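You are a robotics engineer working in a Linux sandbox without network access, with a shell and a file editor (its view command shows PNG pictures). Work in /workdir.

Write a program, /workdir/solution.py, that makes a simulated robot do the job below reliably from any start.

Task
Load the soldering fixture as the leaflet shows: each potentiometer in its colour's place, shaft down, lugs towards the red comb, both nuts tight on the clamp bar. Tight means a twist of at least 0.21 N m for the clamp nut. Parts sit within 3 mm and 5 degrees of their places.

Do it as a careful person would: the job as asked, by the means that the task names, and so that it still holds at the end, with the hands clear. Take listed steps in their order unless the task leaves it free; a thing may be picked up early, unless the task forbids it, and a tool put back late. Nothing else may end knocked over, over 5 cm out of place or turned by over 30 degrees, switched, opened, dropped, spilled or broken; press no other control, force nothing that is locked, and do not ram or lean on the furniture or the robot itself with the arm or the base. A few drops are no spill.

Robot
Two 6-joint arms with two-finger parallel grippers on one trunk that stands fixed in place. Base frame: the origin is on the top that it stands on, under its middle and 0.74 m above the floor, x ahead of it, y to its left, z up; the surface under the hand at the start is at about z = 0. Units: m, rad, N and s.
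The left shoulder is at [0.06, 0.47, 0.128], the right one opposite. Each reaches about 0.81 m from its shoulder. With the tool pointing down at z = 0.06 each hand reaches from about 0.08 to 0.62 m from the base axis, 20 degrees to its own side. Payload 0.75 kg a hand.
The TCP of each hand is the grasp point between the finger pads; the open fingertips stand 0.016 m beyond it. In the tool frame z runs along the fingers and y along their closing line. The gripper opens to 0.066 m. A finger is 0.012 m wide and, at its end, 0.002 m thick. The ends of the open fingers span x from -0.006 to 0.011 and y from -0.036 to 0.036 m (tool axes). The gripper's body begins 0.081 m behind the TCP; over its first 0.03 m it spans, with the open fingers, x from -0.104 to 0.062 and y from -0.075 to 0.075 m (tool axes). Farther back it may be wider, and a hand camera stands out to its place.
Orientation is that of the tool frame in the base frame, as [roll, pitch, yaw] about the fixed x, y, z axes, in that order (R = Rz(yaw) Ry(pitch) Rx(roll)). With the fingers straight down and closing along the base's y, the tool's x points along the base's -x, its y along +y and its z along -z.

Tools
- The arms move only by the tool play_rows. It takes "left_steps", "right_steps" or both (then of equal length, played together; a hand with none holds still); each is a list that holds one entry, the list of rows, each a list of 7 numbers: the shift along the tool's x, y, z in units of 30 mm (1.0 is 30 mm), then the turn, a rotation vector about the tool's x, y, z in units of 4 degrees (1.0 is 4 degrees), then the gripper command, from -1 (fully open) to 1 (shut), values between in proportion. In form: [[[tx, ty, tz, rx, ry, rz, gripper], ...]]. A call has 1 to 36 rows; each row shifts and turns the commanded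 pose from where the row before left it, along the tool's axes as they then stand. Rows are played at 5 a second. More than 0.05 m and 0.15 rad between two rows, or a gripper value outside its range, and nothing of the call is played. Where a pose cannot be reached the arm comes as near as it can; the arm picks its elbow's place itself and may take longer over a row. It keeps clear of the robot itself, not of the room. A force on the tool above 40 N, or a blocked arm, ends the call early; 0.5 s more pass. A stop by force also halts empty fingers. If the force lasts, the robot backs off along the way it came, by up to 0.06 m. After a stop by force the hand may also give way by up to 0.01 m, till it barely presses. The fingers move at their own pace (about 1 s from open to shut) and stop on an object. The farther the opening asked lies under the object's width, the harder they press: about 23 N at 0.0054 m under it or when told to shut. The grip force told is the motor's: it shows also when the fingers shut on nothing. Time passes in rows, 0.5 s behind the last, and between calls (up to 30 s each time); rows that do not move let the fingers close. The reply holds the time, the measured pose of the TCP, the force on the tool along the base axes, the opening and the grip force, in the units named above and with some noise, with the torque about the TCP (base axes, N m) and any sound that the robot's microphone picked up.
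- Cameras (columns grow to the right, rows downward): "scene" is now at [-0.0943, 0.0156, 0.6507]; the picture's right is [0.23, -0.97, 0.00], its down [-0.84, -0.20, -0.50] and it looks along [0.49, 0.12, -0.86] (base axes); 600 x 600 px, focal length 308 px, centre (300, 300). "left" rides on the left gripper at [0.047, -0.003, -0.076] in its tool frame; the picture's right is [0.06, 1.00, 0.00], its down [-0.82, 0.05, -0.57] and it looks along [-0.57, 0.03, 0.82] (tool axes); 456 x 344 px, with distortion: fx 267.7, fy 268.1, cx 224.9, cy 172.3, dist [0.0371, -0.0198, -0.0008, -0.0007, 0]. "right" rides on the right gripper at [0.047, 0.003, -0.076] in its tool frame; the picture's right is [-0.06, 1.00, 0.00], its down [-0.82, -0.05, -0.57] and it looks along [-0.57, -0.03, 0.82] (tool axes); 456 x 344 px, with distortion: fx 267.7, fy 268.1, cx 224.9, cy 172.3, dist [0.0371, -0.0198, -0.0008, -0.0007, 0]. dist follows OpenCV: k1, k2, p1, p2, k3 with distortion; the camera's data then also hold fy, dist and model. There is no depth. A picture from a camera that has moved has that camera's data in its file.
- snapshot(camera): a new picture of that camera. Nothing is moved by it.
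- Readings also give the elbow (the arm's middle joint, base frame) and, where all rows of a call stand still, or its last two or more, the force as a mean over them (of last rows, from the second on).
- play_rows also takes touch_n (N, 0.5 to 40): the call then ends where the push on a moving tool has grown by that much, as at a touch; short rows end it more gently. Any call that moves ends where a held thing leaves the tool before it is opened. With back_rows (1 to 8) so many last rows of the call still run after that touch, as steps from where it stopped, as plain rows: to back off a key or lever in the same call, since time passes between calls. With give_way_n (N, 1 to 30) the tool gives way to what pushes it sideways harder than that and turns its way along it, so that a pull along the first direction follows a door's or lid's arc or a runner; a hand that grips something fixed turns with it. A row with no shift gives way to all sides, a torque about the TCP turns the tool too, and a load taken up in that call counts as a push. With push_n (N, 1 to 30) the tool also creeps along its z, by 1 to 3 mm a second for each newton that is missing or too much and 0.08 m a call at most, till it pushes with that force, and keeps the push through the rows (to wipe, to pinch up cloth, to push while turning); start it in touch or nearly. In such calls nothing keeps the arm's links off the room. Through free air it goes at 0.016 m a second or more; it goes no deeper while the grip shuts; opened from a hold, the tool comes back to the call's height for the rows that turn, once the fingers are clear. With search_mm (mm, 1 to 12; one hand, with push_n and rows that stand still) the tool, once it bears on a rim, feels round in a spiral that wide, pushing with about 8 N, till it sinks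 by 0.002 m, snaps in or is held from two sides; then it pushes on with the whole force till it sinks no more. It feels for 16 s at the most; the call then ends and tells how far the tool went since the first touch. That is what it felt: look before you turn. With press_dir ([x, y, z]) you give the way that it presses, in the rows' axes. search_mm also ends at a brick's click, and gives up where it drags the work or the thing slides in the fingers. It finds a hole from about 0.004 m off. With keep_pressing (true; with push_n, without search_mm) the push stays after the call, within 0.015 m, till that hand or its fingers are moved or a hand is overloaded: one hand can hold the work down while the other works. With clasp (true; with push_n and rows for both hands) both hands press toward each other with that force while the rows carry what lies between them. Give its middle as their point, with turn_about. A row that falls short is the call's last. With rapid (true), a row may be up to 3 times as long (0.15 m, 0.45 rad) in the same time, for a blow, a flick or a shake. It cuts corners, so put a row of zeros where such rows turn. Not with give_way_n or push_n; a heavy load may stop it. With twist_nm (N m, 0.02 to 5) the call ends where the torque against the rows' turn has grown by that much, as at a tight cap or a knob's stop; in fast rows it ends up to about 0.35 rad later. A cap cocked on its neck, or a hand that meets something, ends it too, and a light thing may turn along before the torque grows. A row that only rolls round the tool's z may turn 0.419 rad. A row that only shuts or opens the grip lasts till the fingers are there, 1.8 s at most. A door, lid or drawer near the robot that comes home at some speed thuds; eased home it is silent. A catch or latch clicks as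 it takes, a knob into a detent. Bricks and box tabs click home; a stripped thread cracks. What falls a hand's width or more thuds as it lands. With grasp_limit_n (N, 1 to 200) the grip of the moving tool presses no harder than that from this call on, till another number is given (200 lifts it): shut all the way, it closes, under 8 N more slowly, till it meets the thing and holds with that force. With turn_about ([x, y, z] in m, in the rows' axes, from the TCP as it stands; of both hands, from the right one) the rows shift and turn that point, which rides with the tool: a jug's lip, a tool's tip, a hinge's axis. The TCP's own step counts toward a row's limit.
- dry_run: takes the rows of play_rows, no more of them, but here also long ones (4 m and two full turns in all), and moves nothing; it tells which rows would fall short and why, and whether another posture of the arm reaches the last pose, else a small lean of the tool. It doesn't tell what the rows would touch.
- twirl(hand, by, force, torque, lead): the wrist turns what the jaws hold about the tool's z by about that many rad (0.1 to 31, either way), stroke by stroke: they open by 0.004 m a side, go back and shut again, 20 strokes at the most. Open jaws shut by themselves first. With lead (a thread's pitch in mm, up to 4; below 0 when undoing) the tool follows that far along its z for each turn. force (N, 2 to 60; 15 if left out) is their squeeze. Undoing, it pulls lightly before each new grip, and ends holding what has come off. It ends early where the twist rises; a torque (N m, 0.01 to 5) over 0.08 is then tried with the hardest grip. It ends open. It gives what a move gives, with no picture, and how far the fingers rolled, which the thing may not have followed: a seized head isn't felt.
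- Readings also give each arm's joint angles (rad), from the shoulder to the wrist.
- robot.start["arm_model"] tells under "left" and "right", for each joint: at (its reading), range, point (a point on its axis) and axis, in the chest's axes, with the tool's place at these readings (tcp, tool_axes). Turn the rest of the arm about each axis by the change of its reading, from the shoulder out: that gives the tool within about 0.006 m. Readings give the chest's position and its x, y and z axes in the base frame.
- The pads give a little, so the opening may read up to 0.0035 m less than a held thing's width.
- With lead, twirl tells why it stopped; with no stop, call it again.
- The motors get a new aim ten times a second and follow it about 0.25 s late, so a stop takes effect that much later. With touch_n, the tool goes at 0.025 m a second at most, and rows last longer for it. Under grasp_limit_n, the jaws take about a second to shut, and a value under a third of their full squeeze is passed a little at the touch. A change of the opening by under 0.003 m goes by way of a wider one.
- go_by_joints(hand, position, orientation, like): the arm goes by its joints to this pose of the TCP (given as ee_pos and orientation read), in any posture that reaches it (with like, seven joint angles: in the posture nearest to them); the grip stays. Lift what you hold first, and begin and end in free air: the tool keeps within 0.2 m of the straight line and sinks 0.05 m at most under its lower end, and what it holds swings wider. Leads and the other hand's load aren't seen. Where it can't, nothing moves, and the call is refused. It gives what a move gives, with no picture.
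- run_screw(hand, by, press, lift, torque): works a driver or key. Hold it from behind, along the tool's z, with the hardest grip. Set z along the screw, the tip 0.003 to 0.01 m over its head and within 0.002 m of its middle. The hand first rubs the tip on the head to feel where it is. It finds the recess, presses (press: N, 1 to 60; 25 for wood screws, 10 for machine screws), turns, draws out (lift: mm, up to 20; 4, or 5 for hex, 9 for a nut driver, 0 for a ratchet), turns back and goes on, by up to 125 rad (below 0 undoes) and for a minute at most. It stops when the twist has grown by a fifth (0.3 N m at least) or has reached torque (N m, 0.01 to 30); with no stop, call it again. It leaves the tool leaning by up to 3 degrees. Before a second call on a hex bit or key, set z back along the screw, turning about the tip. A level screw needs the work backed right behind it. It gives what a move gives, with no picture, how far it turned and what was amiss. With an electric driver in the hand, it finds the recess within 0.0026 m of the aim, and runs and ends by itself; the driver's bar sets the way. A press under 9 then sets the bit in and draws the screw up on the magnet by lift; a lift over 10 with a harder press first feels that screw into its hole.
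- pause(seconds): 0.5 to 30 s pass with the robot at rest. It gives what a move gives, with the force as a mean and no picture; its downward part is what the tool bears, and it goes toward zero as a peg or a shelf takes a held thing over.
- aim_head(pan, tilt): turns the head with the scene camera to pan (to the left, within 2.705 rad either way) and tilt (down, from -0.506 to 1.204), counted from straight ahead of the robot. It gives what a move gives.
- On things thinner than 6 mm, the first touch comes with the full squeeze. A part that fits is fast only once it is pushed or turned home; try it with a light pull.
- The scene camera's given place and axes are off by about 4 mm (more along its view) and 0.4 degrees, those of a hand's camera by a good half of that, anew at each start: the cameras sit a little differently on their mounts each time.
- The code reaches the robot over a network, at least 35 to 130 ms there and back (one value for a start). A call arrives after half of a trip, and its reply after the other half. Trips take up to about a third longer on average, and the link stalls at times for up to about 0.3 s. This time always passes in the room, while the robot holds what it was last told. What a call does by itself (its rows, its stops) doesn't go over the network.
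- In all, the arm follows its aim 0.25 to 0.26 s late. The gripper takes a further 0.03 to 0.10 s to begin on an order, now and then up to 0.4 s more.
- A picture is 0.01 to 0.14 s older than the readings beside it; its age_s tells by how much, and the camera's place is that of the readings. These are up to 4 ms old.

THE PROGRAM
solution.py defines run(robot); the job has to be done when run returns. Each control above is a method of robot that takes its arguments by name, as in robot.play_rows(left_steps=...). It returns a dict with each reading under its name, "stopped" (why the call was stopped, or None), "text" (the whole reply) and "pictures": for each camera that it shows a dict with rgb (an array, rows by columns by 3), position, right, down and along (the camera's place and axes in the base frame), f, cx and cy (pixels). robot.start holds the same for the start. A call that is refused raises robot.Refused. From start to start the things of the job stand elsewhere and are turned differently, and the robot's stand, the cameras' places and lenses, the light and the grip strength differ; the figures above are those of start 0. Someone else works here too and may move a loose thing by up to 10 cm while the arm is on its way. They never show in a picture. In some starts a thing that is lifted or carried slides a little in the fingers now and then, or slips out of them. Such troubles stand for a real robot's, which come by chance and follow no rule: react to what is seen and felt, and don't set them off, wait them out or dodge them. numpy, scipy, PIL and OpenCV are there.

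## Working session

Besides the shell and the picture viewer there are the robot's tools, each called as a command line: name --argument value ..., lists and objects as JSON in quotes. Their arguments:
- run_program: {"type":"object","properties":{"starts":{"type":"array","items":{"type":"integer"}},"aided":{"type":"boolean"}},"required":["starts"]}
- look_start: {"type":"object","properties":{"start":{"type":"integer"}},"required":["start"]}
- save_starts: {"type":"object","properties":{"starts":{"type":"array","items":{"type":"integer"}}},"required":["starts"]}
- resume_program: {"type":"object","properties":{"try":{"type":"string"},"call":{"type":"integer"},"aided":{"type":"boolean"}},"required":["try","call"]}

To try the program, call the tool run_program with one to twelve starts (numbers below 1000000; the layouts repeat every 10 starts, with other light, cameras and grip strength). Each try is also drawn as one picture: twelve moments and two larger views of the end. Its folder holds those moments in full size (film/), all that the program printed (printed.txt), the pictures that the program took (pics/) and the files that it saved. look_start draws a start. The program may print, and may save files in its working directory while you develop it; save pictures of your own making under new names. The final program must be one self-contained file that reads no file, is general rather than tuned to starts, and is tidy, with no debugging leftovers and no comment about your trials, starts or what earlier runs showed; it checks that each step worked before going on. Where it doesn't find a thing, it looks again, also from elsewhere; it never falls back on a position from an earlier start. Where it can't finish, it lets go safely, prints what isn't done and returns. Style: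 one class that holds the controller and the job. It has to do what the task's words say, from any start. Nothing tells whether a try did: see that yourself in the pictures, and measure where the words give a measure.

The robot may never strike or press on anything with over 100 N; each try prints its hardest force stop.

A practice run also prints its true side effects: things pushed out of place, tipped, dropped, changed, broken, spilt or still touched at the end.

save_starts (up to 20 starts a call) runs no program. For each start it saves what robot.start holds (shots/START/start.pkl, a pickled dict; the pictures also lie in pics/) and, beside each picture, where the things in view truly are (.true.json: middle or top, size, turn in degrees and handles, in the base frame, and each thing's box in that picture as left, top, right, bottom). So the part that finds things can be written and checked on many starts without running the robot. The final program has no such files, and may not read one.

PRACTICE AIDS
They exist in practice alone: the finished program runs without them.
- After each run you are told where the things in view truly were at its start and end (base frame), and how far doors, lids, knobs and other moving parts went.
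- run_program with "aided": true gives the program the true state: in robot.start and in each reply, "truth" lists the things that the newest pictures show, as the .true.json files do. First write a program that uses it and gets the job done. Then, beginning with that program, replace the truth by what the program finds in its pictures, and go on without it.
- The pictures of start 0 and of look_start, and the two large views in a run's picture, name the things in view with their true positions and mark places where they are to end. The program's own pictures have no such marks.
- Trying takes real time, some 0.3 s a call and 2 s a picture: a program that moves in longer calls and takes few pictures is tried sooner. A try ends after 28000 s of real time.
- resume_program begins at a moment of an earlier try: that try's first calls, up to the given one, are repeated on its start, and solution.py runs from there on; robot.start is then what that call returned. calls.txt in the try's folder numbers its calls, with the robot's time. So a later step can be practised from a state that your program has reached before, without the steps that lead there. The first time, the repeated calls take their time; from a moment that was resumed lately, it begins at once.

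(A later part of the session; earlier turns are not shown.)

```bash
cd /workdir && cat src/30_motion.py src/35_plan.py src/40_look.py
```

```text
    # ------------------------------------------------------------------ moving

    def note(self, reply):
        """Takes in a reply's readings; the fine TCP position sharpens the coarsely rounded angles."""
        for hand, arm in self.arms.items():
            q = arm.signs * np.array(reply[hand + "_joint angles"])[arm.joints]
            read, tcp, twists = self.read_pose(reply, hand), self.links(hand, q)[-1], self.joint_twists(hand, q)
            rows = np.vstack([12 * (twists[:3] + np.cross(twists[3:].T, tcp[:3, 3]).T), twists[3:], np.eye(6)])
            misses = np.r_[12 * (read - tcp)[:3, 3], turn_of(read @ inverse(tcp)), np.zeros(6)]
            arm.q = q + np.linalg.lstsq(rows, misses, rcond=None)[0]
            arm.opening, arm.push = reply[hand + "_opening"], reply[hand + "_wrist_force"][2]
            arm.twist = reply[hand + "_wrist_torque"][2]
        return reply

    def play(self, hand, aims):
        """Commands these joint angles, one set a row; a row that would be too long is split."""
        arm = self.arms[hand]
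        rows, ends = [], []
        for aim in aims:
            start = ends[-1] if ends else arm.aim
            step = inverse(self.links(hand, start)[-1]) @ self.links(hand, aim)[-1]
            parts = int(max(np.linalg.norm(step[:3, 3]) / 0.046, np.linalg.norm(turn_of(step)) / 0.14)) + 1
            if np.array_equal(aim[:5], start[:5]):
                parts = int(abs(aim[5] - start[5]) / 0.4) + 1
            for part in range(1, parts + 1):
                before = ends[-1] if ends else arm.aim
                ends.append(start + (aim - start) * part / parts)
                step = inverse(self.links(hand, before)[-1]) @ self.links(hand, ends[-1])[-1]
                rows.append(np.r_[step[:3, 3] / 0.03, turn_of(step) / (4 * DEG), arm.grip].round(9).tolist())
        for first in range(0, len(rows), 36):
            reply = self.note(self.robot.play_rows(**{hand + "_steps": [rows[first:first + 36]]}))
            arm.aim = ends[first:first + 36][-1]
            if reply["stopped"] or "out of reach" in reply["text"]:
                self.guess_aim(hand)
                raise RuntimeError(f"the {hand} arm stopped: {reply['stopped'] or 'out of reach'}")

    def guess_aim(self, hand):
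        """Notes that the arm's aim is known only roughly, as after a stop."""
        arm = self.arms[hand]
        arm.aim = arm.q - (self.lag(hand, arm.q, True) + self.lag(hand, arm.q, False)) / 2
        arm.aim_known = False

    def regain_aim(self, hand):
        """Gives the arm an aim that is known exactly, about where it is; for free air."""
        arm = self.arms[hand]
        self.guess_aim(hand)
        pose = self.links(hand, arm.aim)[-1]
        readings = np.zeros(7)
        readings[arm.joints] = arm.signs * arm.aim
        self.note(self.robot.go_by_joints(hand=hand, position=pose[:3, 3].tolist(), like=readings.tolist(),
                                          orientation=Rotation.from_matrix(pose[:3, :3]).as_euler("xyz").tolist()))
        arm.aim_known = True

    def lag(self, hand, q, rising):
        """How far each joint comes to rest off its aim, by the way that it came; the shoulder's grows with its load."""
        _, shoulder, elbow, _, wrist, tcp = self.links(hand, np.r_[0, q[1:]])
        lever = np.dot((0.3, 0.45, 0.25), [link[0, 3] - shoulder[0, 3] for link in (elbow, wrist, tcp)])
        sag = np.eye(6)[1] * max(lever, 0.08)
        weight = np.array([0, 0.008, 0.014, 0, 0, 0]) * (self.load_of(hand) == "nest")
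        return self.arms[hand].learnt + weight + np.where(rising, self.RISING_LAG + 0.015 * sag, self.FALLING_LAG + 0.108 * sag)

    def slack(self, hand):
        """How far each joint's aim has to go before the joint turns back."""
        return self.lag(hand, self.arms[hand].q, False) - self.lag(hand, self.arms[hand].q, True)

    def glide(self, hand, path, touching=False):
        """Drives the joints along a path of one set of angles a row, and learns their lag unless they may touch."""
        arm = self.arms[hand]
        q, aim, rising, slack = arm.q, arm.aim, arm.rising, self.slack(hand)
        aims, moved = [], np.zeros(6, bool)
        for goal in path:
            moving = np.abs(goal - q) > np.where((goal > q) == rising, 1e-4, 0.05 * slack)
            turning = moving & ((goal > q) != rising)
            rising = rising ^ turning
            if turning.any():
                aim = np.where(turning, q - self.lag(hand, q, rising), aim)
                aims.append(aim)
            q = np.where(moving, goal, q)
            aim = np.where(moving, q - self.lag(hand, q, rising), aim)
            aims.append(aim)
            moved |= moving
        arm.rising = rising
        self.play(hand, aims)
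        if not touching and arm.push < self.TOUCH:
            surprise = moved * (arm.q - arm.aim - self.lag(hand, arm.q, rising))
            arm.learnt = arm.learnt + 0.5 * np.clip(surprise, -0.02, 0.02)

    def line(self, hand, pose, pace=0.012, touching=False):
        """Moves the tool straight to a pose nearby."""
        start = self.tool(hand)
        step, turn = (pose - start)[:3, 3], turn_of(inverse(start) @ pose)
        rows = max(np.linalg.norm(step), 0.15 * np.linalg.norm(turn)) / pace
        path = [self.joints_for(hand, shift(*share * step) @ start @ frame(turn=share * turn)) for share in ramp(rows)]
        if any(q is None for q in path):
            raise RuntimeError(f"the {hand} hand cannot reach along a line")
        self.glide(hand, path, touching)

    def lift(self, hand, height):
        """Raises the arm's aim straight up, wherever it lies, as far as the arm reaches."""
        start = self.links(hand, self.arms[hand].aim)[-1]
        aims = [self.solve(hand, shift(z=share * height) @ start) for share in ramp(height / 0.01)]
        self.play(hand, [aim for aim in aims if aim is not None])

    def roll(self, hand, angle):
        """Rolls the wrist briskly to this angle of its joint."""
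        arm = self.arms[hand]
        arm.rising = np.r_[arm.rising[:5], angle > arm.aim[5]]
        self.play(hand, [np.r_[arm.aim[:5], angle]])

    def grip(self, hand, opening):
        """Opens the fingers so far, or shuts them for an opening of zero."""
        arm = self.arms[hand]
        arm.grip = 1 - 2 * opening / FULL_OPENING
        self.play(hand, [arm.aim])

    def rates(self, hand, key):
        """How each joint moves a frame that rides on the tool, in that frame's axes."""
        to_key = inverse(self.tool(hand) @ key) @ self.footing(hand)
        return adjoint(to_key) @ self.joint_twists(hand, self.arms[hand].q + self.value(hand)[:6])

    def correction(self, hand, key, goal, tolerance):
        """Joint steps that bring a frame on the tool to a goal. A joint stays if moving it would blur more than
        it mends, as after a turn back."""
        arm, slack, scale = self.arms[hand], self.slack(hand), in_units(tolerance)
        rows = self.rates(hand, key) / scale[:, None]
        wanted = twist_of(inverse(self.tool(hand) @ key) @ goal) / scale
        options = []
        for used in map(np.array, product((False, True), repeat=6)):
            step = np.zeros(6)
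            step[used] = np.linalg.lstsq(rows[:, used], wanted, rcond=None)[0]
            blur = used * np.where((step > 0) == arm.rising, 8e-4, 1.2e-3 + 0.06 * slack)
            options.append((np.sum((wanted - rows @ step) ** 2) + np.sum((rows * blur) ** 2) + used.any(), step))
        return min(options, key=lambda option: option[0])[1]

    def settle(self, hand, key, goal, tolerance):
        """Nudges the joints till a frame on the tool is about at a goal."""
        for _ in range(4):
            step = self.correction(hand, key, goal, tolerance)
            if not step.any() or self.arms[hand].push > 2 * self.TOUCH:
                break
            self.glide(hand, [self.arms[hand].q + step])

    # ------------------------------------------------------------------ keeping clear

    def reach(self, hand, pose):
        """Joint angles for this tool pose, or None if there are none that work well."""
        q = self.joints_for(hand, pose)
        return q if q is not None and np.all((self.POSTURES[:, 0] < q) & (q < self.POSTURES[:, 1])) else None

    def radius(self, hand, pose):
        return np.linalg.norm((pose[:3, 3] - self.arms[hand].shoulder)[:2])

    def whim(self):
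        """A random cost that grows with the setbacks at one step, so that another way gets tried."""
        return self.random.random() * min(self.setbacks, 4)

    def load_of(self, hand):
        return next((name for name, thing in self.things.items() if thing.hand == hand), None)

    def room(self, hand, skip=()):
        """What this arm must not meet: the walls alone, and everything."""
        bench = self.pose("plate") if "plate" in self.things else shift(z=-2)
        walls = [(bench, self.WALLS_BULK)]
        return merged(walls), merged(walls + [(bench, self.CLUTTER_BULK)] + self.bodies([hand, self.load_of(hand), *skip]))

    def gaps(self, hand, q, room, opening, load=None):
        """How clear the arm's links and the hand with its load are of the room, and how high the hand is."""
        upper_arm, forearm, gripper = self.arm_bodies(hand, q, opening)
        carried = [gripper] + ([(gripper[0] @ self.local_pose(load), self.shapes[self.things[load].kind])] if load else [])
        foot = (*self.arms[hand].shoulder[:2], 0.029)
        shy = np.linalg.norm(apply(gripper[0], self.KEEP_OFF[:, :3]) - foot, axis=1) - self.KEEP_OFF[:, 3]
        return np.array([min(distance(*upper_arm, room[0]), distance(*forearm, room[1]), *shy),
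                         min(distance(*body, room[1]) for body in carried),
                         min(apply(pose, body.cloud)[:, 2].min() for pose, body in carried)])

    def rows_between(self, hand, start, goal):
        """How many rows a move by the joints takes."""
        step = inverse(self.links(hand, start)[-1]) @ self.links(hand, goal)[-1]
        return max(np.linalg.norm(step[:3, 3]) / 0.04, np.linalg.norm(turn_of(step)) / 0.125, np.abs(goal - start).max() / 0.135)

    def waypoints(self, hand, start, goal):
        """Places to pass through: above both ends, farther in and out, and in the open between them."""
        found = []
        for q, out, up in product((start, goal), (0, 0.05, 0.12, -0.06, -0.14), (0.025, 0.07, 0.15)):
            found.append(self.reach(hand, shift(out * np.cos(q[0]), out * np.sin(q[0]), up) @ self.tool(hand, q)))
        for share, radius, height in product((0, 0.5, 1), (0.3, 0.42), (0.15, 0.27)):
            base = start[0] + share * (goal[0] - start[0])
            place = (*self.arms[hand].shoulder[:2] + radius * np.array([np.cos(base), np.sin(base)]), height)
            if (q := self.reach(hand, tool_down(place, base))) is not None:
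                found += [np.r_[q[:5], roll] for roll in {0: [start[5]], 1: [goal[5]]}.get(share, [start[5], goal[5]])]
        farthest = max(LIFTING_REACH, self.radius(hand, self.tool(hand, goal)) + MM) if self.load_of(hand) == "nest" else np.inf
        return [q for q in found if q is not None and self.radius(hand, self.tool(hand, q)) < farthest]

    def route(self, hand, goal, opening, margin):
        """The quickest chain of joint moves to a goal that keeps a margin (less near its ends), or None."""
        start, room, load = self.arms[hand].q, self.room(hand), self.load_of(hand)
        ends = [(self.tool(hand, q)[:3, 3], self.gaps(hand, q, room, opening, load)) for q in (start, goal)]

        def clear(q):
            place = self.tool(hand, q)[:3, 3]
            need = np.min([gaps - MM + 12 * margin * np.linalg.norm(place - end) * np.array([0.3, 1, 3]) for end, gaps in ends]
                          + [(margin, margin, 0.036 + margin)], axis=0)
            return np.all(self.gaps(hand, q, room, opening, load) >= need)

        def passable(a, b):
            count = int(self.rows_between(hand, a, b) * 2.5) + 3
            shares = sorted((np.arange(count) + 0.5) / count, key=lambda share: share * count * 0.618 % 1)
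            return all(clear(a + (b - a) * share) for share in [0.03, 0.97, *shares])

        if passable(start, goal):
            return [start, goal]
        nodes = [start, goal, *filter(clear, self.waypoints(hand, start, goal))]
        costs = np.array([[self.rows_between(hand, a, b) + 3 for b in nodes] for a in nodes])
        costs[0, 1], passed = np.inf, set()
        while (before := dijkstra(costs, indices=0, return_predecessors=True)[1])[1] >= 0:
            chain = [1]
            while chain[0]:
                chain.insert(0, before[chain[0]])
            for edge in set(zip(chain, chain[1:])) - passed:
                if not passable(nodes[edge[0]], nodes[edge[1]]):
                    costs[edge] = costs[edge[::-1]] = np.inf
                    break
                passed.add(edge)
            else:
                return [nodes[index] for index in chain]
        return None

    def travel(self, hand, pose, opening=None):
        """Brings the tool to a pose by a clear way; an empty hand may change its opening meanwhile."""
        arm = self.arms[hand]
        if not arm.aim_known:
            self.regain_aim(hand)
        goal = self.joints_for(hand, pose)
        widest = max(arm.opening, opening or 0)
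        chains = (self.route(hand, goal, widest, margin) for margin in (0.018, 0.009, 0.004) if goal is not None)
        if not (chain := next(filter(None, chains), None)):
            raise RuntimeError(f"the {hand} arm has no clear way")
        if opening:
            arm.grip = 1 - 2 * opening / FULL_OPENING
        care = 1.6 if self.load_of(hand) == "nest" else 1
        self.glide(hand, [a + (b - a) * share for a, b in zip(chain, chain[1:])
                          for share in ramp(max(care * self.rows_between(hand, a, b), 1.1))])
        if opening and abs(arm.opening - opening) > 1.5 * MM:
            self.grip(hand, opening)

    def park(self, hand):
        """Takes an arm to its side, out of the other's way and the head's view."""
        pose = tool_down((0.33, 0.42 * SIDE[hand], 0.28), 0)
        if np.abs(twist_of(inverse(self.tool(hand)) @ pose) / in_units([40, 40, 40, 20, 20, 20])).max() > 1:
            self.travel(hand, pose)

    def park_both(self):
        for hand in ("right", "left"):
            self.park(hand)

    # ------------------------------------------------------------------ looking

    def view(self, camera):
        return self.make_view(camera, self.robot.snapshot(camera=camera)["pictures"][camera])

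    def look(self, views, name=None):
        """Fits everything known to these pictures, with a wider search for one thing."""
        names = [each for each, thing in self.things.items()
                 if thing.kind != "leaflet" and (thing.examined or thing.kind not in COLOURS)]
        large = [each for each in self.named("plate", "rack", *BARS) if each != name and not self.things[each].hand]
        match = self.fit(views, names, large, [name] if name else [])
        if name in match and self.things[name].kind in COLOURS and self.best_twin(name, self.pot_judge(views, name))[1] > 0.25:
            match[name] = 0
        return match

    def face(self, hand, point, span, headings=range(0, 360, 30), leans=(0, 15, -15, 30, -30, 45), skip=(), anew=False):
        """Brings a hand's camera to see a point from a distance, in the open part of its picture; `anew`: from another side."""
        mount, options, room = self.mount(hand), [], self.room(hand)
        sight = mount[:3, 3] + span * np.array([-np.sin(17 * DEG), 0, np.cos(17 * DEG)])
        side = unit((self.tool(hand) @ mount)[:3, 3] - point)
        for heading, lean, farther in product(headings, leans, (0, 0.035, 0.08)):
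            pose = tool_down(point, heading * DEG, lean * DEG) @ shift(*-sight * (1 + farther / span))
            if (q := self.reach(hand, pose)) is not None:
                change = np.arccos(min(side @ unit((pose @ mount)[:3, 3] - point), 1))
                cost = self.rows_between(hand, self.arms[hand].q, q) + abs(lean - leans[0]) / 2 + farther / 0.003
                options.append((cost + 2 * anew * max(32 - change / DEG, 0) + 5 * self.whim(), q, pose))
        for _, q, pose in sorted(options, key=lambda option: option[0]):
            if np.all(self.gaps(hand, q, room, FULL_OPENING) > (0.012, 0.02, 0.05)) and not self.hidden(
                    (pose @ mount)[:3, 3], np.array([point]), [hand, *skip])[0]:
                return self.travel(hand, pose, FULL_OPENING)
        raise RuntimeError(f"the {hand} camera has no clear view")

    def calibrate(self, hand):
        """Looks at the bench in several postures, so that the arm's errors become known."""
        plate = self.pose("plate")
        if hand == "left":
            plans = [((-170, -25), 0.3, 0, 0), ((-160, -25), 0.22, -90, 15), ((-160, -25), 0.19, 60, -15), ((150, -25), 0.2, -60, 20)]
        else:
            plans = [((230, -50), 0.3, 60, 0), ((170, -30), 0.22, 90, 20), ((270, -60), 0.2, 0, -10), ((250, -90), 0.2, 160, 0)]
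        self.park(self.other(hand))
        good = 0
        for place, span, heading, lean in plans:
            self.face(hand, apply(plate, np.array([*place, 30]) * MM), span, [heading + turn for turn in (0, 30, -30, 60, -60)],
                      [lean + more for more in (0, 15, -15, 30)], self.named(*COLOURS, "nut"))
            view = self.view(hand)
            large = self.named("plate", "rack", *BARS)
            good += max(self.fit([view], large + self.named("nut"), large).values(), default=0) > 0.7
        if good < 2:
            raise RuntimeError(f"the {hand} camera's pictures do not fit the bench")

    def survey(self):
        """Looks over the bench from the head: notes the parts that are new or have moved, forgets those gone."""
        view = self.view("scene")
        match = self.look([view])
        for kind in BARS:
            if kind not in self.things or not self.things[kind].seated:
                self.find_block(view, kind)
        for name in self.named("nut"):
            if not self.things[name].seated and match.get(name, 0) < 0.7:
                self.forget(name)
        step = self.open_step()
        if step and step.kind == "nut" and not step.part:
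            self.start_nut(self.new_name("nut"), step)
            if self.fit([view], [step.part]).get(step.part, 0) < 0.7:
                self.drop_nut(step)
        self.spot_pots(view)
        self.spot_nuts(view)

    def seek(self, kind):
        """Looks for a missing part from the head, then with the hands' cameras all over the bench."""
        self.park_both()
        self.survey()
        for x, y in ((0, -40), (-170, 60), (-300, 0), (-170, -150), (0, -200), (40, 110), (200, -180), (220, 60), (350, -100)):
            if self.loose(kind):
                return
            hand = "left" if x < 100 else "right"
            self.park(self.other(hand))
            try:
                self.face(hand, apply(self.pose("plate"), (x * MM, y * MM, 0.02)), 0.27, skip=list(self.things))
            except RuntimeError as trouble:
                print("trouble:", trouble)
                continue
            view = self.view(hand)
            self.look([view])
            if kind in BARS:
                self.find_block(view, kind)
            self.spot_pots(view)
            self.spot_nuts(view)
        if not self.loose(kind):
            raise RuntimeError(f"no loose {kind} part is in sight")

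    def examine(self, name):
        """Finds how a potentiometer stands, from two sides close by."""
        centre = apply(self.pose(name), BODY)
        hand = "left" if np.linalg.norm((centre - self.arms["left"].shoulder)[:2]) < 0.62 else "right"
        self.park(self.other(hand))
        self.things[name].examined, views = False, []
        while name in self.things and len(views) < 2:
            for view in views:
                self.keep(view)
            self.face(hand, centre, 0.145, skip=self.named(*COLOURS), anew=bool(views))
            views.append(self.view(hand))
            self.look(views[-1:])
            self.spot_pots(views[-1])
        if name not in self.things or not self.identify(views, name):
            if name in self.things:
                self.forget(name)
            raise RuntimeError("a potentiometer was not where it had been seen")
```

```bash
cd /workdir && cat src/50_handle.py
```

```text
    # ------------------------------------------------------------------ choosing how to move a part

    @staticmethod
    def other(hand):
        return "right" if hand == "left" else "left"

    def wide(self, name):
        """The opening with which the fingers pass a part's sides."""
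        return (WIDTH[self.things[name].kind] + 11) * MM

    def holds(self, hand, name, pose, among, room, rise=0.028, farthest=LIFTING_REACH):
        """The cost of each grasp with which a hand can come down on a part at this pose."""
        found, least = {}, np.array([5, 1, 2] if self.setbacks < 2 else [0, -2, 1]) * MM
        if name == "nest" and self.radius(hand, pose) > farthest:
            return found
        for index in among:
            grasp = grasps(self.things[name].kind)[index]
            tool = pose @ grasp.pose
            if lean_of(tool) > 56 * DEG or abs(tool[2, 1]) > 0.6:
                continue
            q, above = self.reach(hand, tool), self.reach(hand, shift(z=rise) @ tool)
            if q is None or above is None:
                continue
            gaps = self.gaps(hand, q, room, self.wide(name))
            if np.all(gaps > least):
                gaps = np.minimum(gaps, self.gaps(hand, above, room, self.wide(name)))
                tight = np.maximum(1 - gaps / (0.018, 0.005, 0.003), 0) @ (4, 5, 2)
                stretched = max(0.9 - above[2], 0) * 5
                if np.all(gaps > least):
                    found[index] = (lean_of(tool) / 0.4) ** 2 + tight + stretched + 0.1 * abs(q[5]) + grasp.cost + self.whim()
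        return found

    def spots(self, name, hand, skip=()):
        """Free poses on the table that this hand and the left one reach, the better ones first."""
        kind, cell, corner = self.things[name].kind, 4 * MM, np.array([-0.3, -0.6])
        free = np.ones((320, 300), np.uint8)
        fixed = [(self.pose("plate"), each) for each in (self.WALLS_BULK, self.CLUTTER_BULK)]
        for pose, body in self.bodies([*SIDE, name, *skip]) + fixed:
            for low, high in body.boxes[body.boxes[:, 0, 2] < 0.05]:
                cv2.fillConvexPoly(free, cv2.convexHull(np.int32((apply(pose, box(*zip(low, high)))[:, :2] - corner) / cell)), 0)
        room = cv2.distanceTransform(free, cv2.DIST_L2, 5) * cell
        places = np.array([(x, y, 0) for x, y in product(np.arange(0.05, 0.55, 0.012), np.arange(-0.25, 0.5, 0.012))])
        places = places[self.on_bench(places, 40)]
        radii = np.array([np.linalg.norm((places - self.arms[each].shoulder)[:, :2], axis=1) for each in ("left", hand)])
        strain = np.maximum(np.abs(radii - 0.42) - 0.11, 0).sum(axis=0) / 0.03
        if kind not in BARS and hand == "left":
            strain += np.maximum(0.2 - places[:, 1], 0) / 0.06
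        if kind == "nest":
            spare = np.minimum(LIFTING_REACH - radii[0], LOWERING_REACH - radii[1])
            strain = np.where(spare > 0, np.maximum(0.05 - spare, 0) / 0.015, np.inf)
        turns, options = [np.eye(4)], []
        if kind in COLOURS:
            toppling = [spin(x=-115 * DEG)] * int(self.pose(name)[2, 2] < -0.5)
            turns = [turn @ shift(*-BODY) for turn in pot_rests()[:-1] + toppling]
        rests = [shift(z=-self.lowest(kind, turn)) @ turn for turn in turns]
        for rest, yaw in product(rests, np.arange(0, 360, 10 if kind in BARS else 45) * DEG):
            outline = apply(spin(z=yaw) @ rest, self.shapes[kind].cloud[::5])
            column, row = np.int32((places[:, None] + outline)[..., :2] / cell - corner / cell).T
            gap = room[row, column].min(axis=0)
            cost = np.where(gap > 0.012, strain + np.maximum((0.03 if kind in BARS else 0.06) - gap, 0) / 0.01, np.inf)
            cost += self.random.random(len(cost))
            options += [(cost[k], shift(*places[k]) @ spin(z=yaw) @ rest) for k in np.argsort(cost)[:3] if cost[k] < np.inf]
        return [pose for _, pose in sorted(options, key=lambda option: option[0])]

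    def plan(self, name, step, skip=()):
        """The next move of a part, or None: hand, grasp, and its seat or a spot on the table from which it gets on."""
        kind = self.things[name].kind
        ways = grasps(kind)
        rooms = {hand: self.room(hand, [name, *SIDE, *skip]) for hand in SIDE}
        takes = {hand: self.holds(hand, name, self.pose(name), range(len(ways)), rooms[hand]) for hand in SIDE}
        steep = [k for k, way in enumerate(ways) if lean_of(way.pose) < step.lean * DEG + 0.01 and not way.cornerwise]
        seats = [(2 * cost + self.awkwardness(step, seat @ ways[k].pose), k, seat) for seat in step.seats
                 for k, cost in self.holds("left", name, self.pose(step.base) @ seat, steep, rooms["left"], step.rise + 0.012).items()]
        direct = [(cost + takes["left"][k], k, seat) for cost, k, seat in seats if k in takes["left"]]
        if direct:
            _, k, seat = min(direct, key=lambda option: option[0])
            return SimpleNamespace(hand="left", grasp=ways[k], seat=seat, spot=None)
        stages = [{k: cost for cost, k, _ in sorted(seats, key=lambda option: -option[0])}]
        if kind in COLOURS:
            best = min((lean_of(ways[k].pose) for k in (*takes["left"], *takes["right"])), default=0)
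            stages += [{k: 0 for k, way in enumerate(ways) if lean_of(way.pose) < best - gain * DEG} for gain in (55, 15)]
        return next(filter(None, (self.stopover(name, takes, wanted, rooms, skip) for wanted in stages if seats)), None)

    def blocker(self, name, step):
        """A loose part that leaves no way for this one."""
        ends = np.array([self.pose(name), self.pose(step.base) @ step.seats[0]])[:, :3, 3]
        skip = sorted(set(self.loose(*WIDTH)) - {name}, key=lambda each: np.linalg.norm(ends - self.pose(each)[:3, 3], axis=1).min())
        for count in range(1, len(skip) + 1):
            if self.plan(name, step, skip[:count]):
                return skip[count - 1]
        raise RuntimeError(f"no hand can bring {step.label} to its place")

    def stopover(self, name, takes, wanted, rooms, skip=()):
        """The best move of a part to a spot on the table, or None."""
        options = [option for hand in SIDE if takes[hand]
                   for option in islice(self.stopovers(name, hand, takes[hand], wanted, rooms, skip), 10)]
        if not options:
            return None
        _, hand, k, spot = min(options, key=lambda option: option[0])
        return SimpleNamespace(hand=hand, grasp=grasps(self.things[name].kind)[k], seat=None, spot=spot)

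    def stopovers(self, name, hand, takes, wanted, rooms, skip):
        """Spots where a hand can leave a part so that the left one gets a wanted grasp: cost, hand, grasp, spot."""
        ways = grasps(self.things[name].kind)
        for rank, spot in enumerate(self.spots(name, hand, skip)):
            onward = [k for k in wanted if lean_of(spot @ ways[k].pose) < 56 * DEG]
            if onward and (puts := self.holds(hand, name, spot, takes, rooms[hand], farthest=LOWERING_REACH)):
                if again := self.holds("left", name, spot, onward, rooms["left"]):
                    k = min(puts, key=lambda k: puts[k] + takes[k])
                    yield puts[k] + takes[k] + min(again[j] + wanted[j] for j in again) + 0.03 * rank, hand, k, spot

    @staticmethod
    def awkwardness(step, tool):
        """The camera best looks to the left: the other hand watches a bar's right end, and a nut gets a whole stroke."""
        return 4 * (1 - tool[0, 0]) if step.kind == "nut" else 2.0 * (step.kind in BARS and tool[0, 0] < 0)

    # ------------------------------------------------------------------ taking and leaving a part

    def confirm(self, hand, name):
        """Checks from just above that a part still lies where it was, and refines that."""
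        kind = self.things[name].kind
        self.loosen(name, in_units([0.4, 0.4, 0.2, 0.2, 0.2, 0.3]))
        views = [self.view(camera) for camera in ([hand, "scene"] if kind in BARS else [hand])]
        if self.look(views, name).get(name, 0) < 0.62:
            self.things[name].examined = False
            raise RuntimeError(f"the {kind} part has been moved")

    def shut_on(self, hand, kind, cornerwise=False):
        self.grip(hand, 0)
        if not -4.5 < self.arms[hand].opening / MM - WIDTH[kind] < (7 if cornerwise else 1.5):
            raise RuntimeError(f"the fingers did not shut on the {kind} part")

    def pick(self, hand, name, grasp):
        """Takes a part and lifts it a little."""
        kind, hover = self.things[name].kind, shift(z=0.028)
        self.park(self.other(hand))
        self.travel(hand, hover @ self.pose(name) @ grasp.pose, self.wide(name))
        self.confirm(hand, name)
        key, pose = inverse(grasp.pose) @ grasp.pinch, self.pose(name)
        if np.linalg.norm((pose @ grasp.pinch - self.tool(hand) @ key)[:2, 3]) > 2.5 * MM:
            self.line(hand, shift(z=0.024) @ pose @ grasp.pose)
        self.line(hand, shift(z=1 * MM) @ pose @ grasp.pose)
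        if (self.tool(hand) @ key - pose @ grasp.pinch)[2, 3] > 5 * MM:
            raise RuntimeError(f"the fingers met something above the {kind} part")
        self.settle(hand, key, pose @ grasp.pinch, [0.5, 0.35, 0.5, 0.7, 0.7, 0.7])
        self.shut_on(hand, kind, grasp.cornerwise)
        pinch = inverse(self.tool(hand)) @ pose @ grasp.pinch
        squared = frame(pinch[:3, 3] * (1, 0, 1), (0, turn_of(pinch)[1], 0))
        self.put(name, kind, squared @ inverse(grasp.pinch), [0] * 6, hand)
        self.things[name].pinch = grasp.pinch
        self.loosen(name, in_units([0.7, 0.25, 0.5, 0.3, 0.8, 0.3]), grasp.pinch)
        self.line(hand, hover @ self.tool(hand))

    def carrying(self, name, pose):
        """The tool pose at which a held part has this pose."""
        return pose @ inverse(self.local_pose(name))

    def check_load(self, name, cameras, swing=0.5):
        """Measures a held part, which may have slid or swung (degrees) in the fingers, and the things about it."""
        thing, views = self.things[name], [self.view(camera) for camera in cameras]
        self.loosen(name, in_units([2 if thing.kind in BARS else 0.25, 0.05, 0.25, 0.05, swing, 0.05]), thing.pinch)
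        match = self.look(views, name).get(name, 0)
        if match < 0.75:
            before = self.state.copy(), self.covariance.copy()
            self.loosen(name, in_units([5, 0.3, 4, 0.5, 6, 0.5]), thing.pinch)
            if (wider := self.fit(views, [name], [name]).get(name, 0)) < match + 0.08:
                self.state, self.covariance = before
            if max(match, wider) < self.MATCH:
                raise RuntimeError(f"the {thing.kind} part has shifted in the fingers")

    def release(self, name, pose, spread):
        """Lets go of a part that rests at this pose and lifts the hand off it."""
        hand, kind = self.things[name].hand, self.things[name].kind
        self.grip(hand, self.wide(name))
        self.put(name, kind, pose, spread)
        self.things[name].examined = True
        self.line(hand, shift(z=0.028) @ self.tool(hand))

    def lower(self, name, pose):
        """Sets a held part down on what bears it at this pose. Returns how far above that it stays."""
        hand = self.things[name].hand
        for beyond in (1.2, 3, 5):
            self.line(hand, self.carrying(name, shift(z=-beyond * MM) @ pose), 0.005, touching=True)
            height = (self.pose(name) - pose)[2, 3]
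            if height < 0.6 * MM or self.arms[hand].push > self.TOUCH:
                break
        return height

    def put_down(self, name, spot):
        """Sets a held part on the table."""
        hand, kind = self.things[name].hand, self.things[name].kind
        self.travel(hand, self.carrying(name, shift(z=0.03) @ spot))
        self.check_load(name, [hand, "scene"] if kind in BARS else [hand])
        self.line(hand, self.carrying(name, shift(z=5 * MM) @ spot))
        self.settle(hand, self.local_pose(name), shift(z=4 * MM) @ spot, [3, 3, 2, 0.7, 0.7, 0.7])
        if self.lower(name, spot) > 4 * MM:
            raise RuntimeError(f"the {kind} part met something on its way down")
        self.release(name, shift(*(self.pose(name) - spot)[:2, 3]) @ spot, [1.5, 1.5, 0.2, 0.2, 0.2, 1])
        self.things[name].examined = False

    def move_aside(self, name):
        """Takes a loose part that is in the way to a free spot."""
        kind = self.things[name].kind
        if kind in COLOURS and not self.things[name].examined:
            self.examine(name)
        rooms = {hand: self.room(hand, [name, *SIDE]) for hand in SIDE}
        among = range(len(grasps(kind)))
        takes = {hand: self.holds(hand, name, self.pose(name), among, rooms[hand]) for hand in SIDE}
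        if not (move := self.stopover(name, takes, dict.fromkeys(among, 0), rooms)):
            raise RuntimeError(f"no hand can take the {kind} part out of the way")
        self.pick(move.hand, name, move.grasp)
        self.put_down(name, move.spot)

    def set_aside(self, name):
        """Gets rid of a held part whose pose in the fingers is in doubt: feels it down onto a free spot."""
        hand = self.things[name].hand
        self.lift(hand, max((0.1 if name in BARS else 0.078) - self.pose(name)[2, 3], 5 * MM))
        room, opening = self.room(hand), self.wide(name)
        tools = [self.carrying(name, spot) for spot in self.spots(name, hand)]
        for tool in sorted(tools, key=lambda tool: lean_of(tool) > 45 * DEG):
            joints = [self.reach(hand, shift(z=height) @ tool) for height in (0, 0.04)]
            if all(q is not None and np.all(self.gaps(hand, q, room, opening) > (0.01, 0.005, 0.001)) for q in joints):
                break
        else:
            raise RuntimeError("there is no free spot to set a part down")
        self.travel(hand, shift(z=0.04) @ tool)
        for height in np.arange(0.02, -0.002, -0.004):
            if self.arms[hand].push < self.TOUCH:
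                self.line(hand, shift(z=height) @ tool, 0.005, touching=True)
        self.grip(hand, opening)
        self.forget(name)

    # ------------------------------------------------------------------ fitting a part

    def insert(self, name, step, seat):
        """Brings a held part over its pins or hole and dips it till it goes in."""
        cameras, tolerance = ["left"], [0.3, 0.3, 1.2, 0.7, 0.7, 0.7]

        def at(height, aside=(0, 0)):
            return shift(*aside, step.rise + height * MM) @ self.pose(step.base) @ seat

        self.travel("left", self.carrying(name, at(14)))
        if step.kind in BARS:
            cameras, tolerance = ["left", "right", "scene"], [0.3, 0.3, 1.2, 0.6, 0.25, 0.12]
            end = apply(at(0), (STUD_X * MM * seat[0, 0], 0, 0))
            self.face("right", end, 0.17, range(30, 151, 15), (30, 20, 40, 50), [name, "plate", "nest", "comb"])
        self.check_load(name, cameras)
        for attempt in range(9):
            aside = (attempt > 2) * 0.8 * MM * np.array([np.cos(2.4 * attempt), np.sin(2.4 * attempt)])
            self.line("left", self.carrying(name, at(5, aside)), 0.005)
            self.check_load(name, cameras)
            self.settle("left", self.local_pose(name), at(2.5, aside), tolerance)
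            dip = 4 if step.kind == "nut" else 6 if step.kind in BARS else 5
            self.line("left", self.carrying(name, at(-dip, aside)), 0.003, touching=True)
            if self.went_in(name, at(0), cameras):
                return
            self.line("left", self.carrying(name, at(10)), 0.005, touching=True)
        raise RuntimeError(f"{step.label} did not go in")

    def went_in(self, name, entry, cameras):
        """Whether a dipped part has entered: a nut its thread, a potentiometer its hole, a bar both its pins."""
        miss = (self.pose(name) - entry)[:3, 3] / MM
        if self.things[name].kind == "nut":
            return np.hypot(*miss[:2]) < 1.6 and self.catch_thread()
        if name in BARS and miss[2] < -2.6:
            self.check_load(name, cameras, swing=1.5)
            return apply(inverse(entry) @ self.pose(name), np.outer(ENDS, (STUD_X, 0, 0)) * MM)[:, 2].max() < -2.2 * MM
        return miss[2] < -2.6

    def sits(self, step):
        """Whether a step's part is where it belongs, as far as is known."""
        error = twist_of(inverse(self.pose(step.base) @ step.seat) @ self.pose(step.part))
        return np.all(np.abs(error) < in_units([2, 2, 2.2, 4, 4, 4.3]))

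    def seat(self, name, step, seat):
        """Lowers a part that has gone in to its seat, lets go and checks how it sits."""
        if self.lower(name, self.pose(step.base) @ seat) > 6 * MM:
            raise RuntimeError(f"{step.label} does not go down to its seat")
        spread = [0.5, 0.5, 1, 1.5, 1.5, 2] if step.kind in COLOURS else [0.4, 0.4, 0.3, 0.5, 0.1, 0.2]
        self.release(name, self.pose(step.base) @ seat, spread)
        step.part, step.seat = name, seat
        if self.look([self.view("left")], name).get(name, 0) < self.MATCH or not self.sits(step):
            step.part = None
            raise RuntimeError(f"{step.label} does not sit right")
        self.things[name].seated = True

    # ------------------------------------------------------------------ the nuts

    def catch_thread(self):
        """Gives a nut that is pressed on its stud a first stroke, and tries it with a light pull."""
        before = self.arms["left"].aim[5]
        self.roll("left", self.STROKE / 2)
        pressed = self.tool("left")
        self.line("left", shift(z=4.5 * MM) @ pressed, 0.003, touching=True)
        caught = (self.tool("left") - pressed)[2, 3] < 2 * MM
        if not caught:
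            self.lift("left", 4 * MM)
            self.roll("left", before)
        return caught

    def note_nut(self, name, step, height):
        """Notes a nut as standing on its stud, this far above the clamp bar."""
        step.part, step.seat = name, step.seats[0]
        self.put(name, "nut", self.pose(step.base) @ step.seat @ shift(z=height), [0.4, 0.4, 1, 0.3, 0.3, 0.05])
        self.things[name].seated = True

    def start_nut(self, name, step):
        """Notes a nut as having had its first stroke."""
        step.turned = self.STROKE
        self.note_nut(name, step, step.rise - 0.002)

    def drop_nut(self, step):
        """Notes that a nut is not on its stud after all."""
        self.forget(step.part)
        step.part = None
        for each in self.todo:
            each.done &= each is not step and each.kind != "twist"

    def nut_height(self, step):
        return (inverse(self.pose(step.base) @ step.seat) @ self.pose(step.part))[2, 3]

    def round_nut(self, step, above=0.0, heading=None):
        """The tool pose with the fingers round a nut on its stud, by default rolled as they are."""
        x, y = -self.tool("left")[:2, 0]
        centre = apply(self.pose(step.base) @ step.seat, (0, 0, self.nut_height(step) + 0.0198 + above))
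        return tool_down(centre, np.arctan2(y, x) if heading is None else heading)

    def visit_nut(self, step):
        """Brings the open fingers down round a nut on its stud, if the camera sees it there."""
        self.park("right")
        self.travel("left", self.round_nut(step, 0.028, -90 * DEG), self.wide(step.part))
        self.note_nut(step.part, step, self.nut_height(step))
        if self.look([self.view("left")], step.part).get(step.part, 0) < self.MATCH:
            self.drop_nut(step)
            raise RuntimeError(f"{step.label} is not on its stud")
        self.line("left", self.round_nut(step))
        self.settle("left", np.eye(4), self.round_nut(step), [0.5, 0.5, 1, 0.7, 0.7, 10])

    def grip_nut(self, step):
        """Rolls the open fingers back for a stroke and shuts them on the nut."""
        self.roll("left", -self.STROKE / 2)
        self.settle("left", np.eye(4), self.round_nut(step), [0.7, 0.7, 1.5, 1, 1, 10])
        self.shut_on("left", "nut")

    def run_down(self, step):
        """Spins a nut down, stroke by stroke, till it is a turn or two above the clamp bar."""
        while step.turned < 2 * np.pi * (step.rise - 0.0026) / PITCH:
            self.grip_nut(step)
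            step.turned += self.STROKE
            self.roll("left", self.STROKE / 2)
            self.grip("left", self.wide(step.part))
            self.note_nut(step.part, step, self.nut_height(step) - PITCH * self.STROKE / (2 * np.pi))
        self.lift("left", 0.028)

    def feel_stroke(self):
        """Turns a gripped nut in small steps. True once the wrist feels it tight, or the fingers give way to it."""
        arm = self.arms["left"]
        narrowest = arm.opening
        for angle in np.arange(arm.aim[5] + 0.22, self.STROKE / 2, 0.22):
            self.roll("left", angle)
            narrowest = min(narrowest, arm.opening)
            if arm.twist > (self.TORQUE if arm.opening > narrowest + 0.2 * MM else 1.45 * self.TORQUE):
                return True
            if narrowest < (WIDTH["nut"] - 3.6) * MM:
                break
        return False

    def tighten(self, step):
        """Turns a nut that has been run down till it is tight on the clamp bar."""
        self.visit_nut(step)
        self.note_nut(step.part, step, 0)
        for _ in range(7):
            self.grip_nut(step)
            tight = self.feel_stroke()
            self.grip("left", self.wide(step.part))
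            if tight:
                return self.lift("left", 0.028)
        raise RuntimeError(f"{step.label} does not get tight")
```

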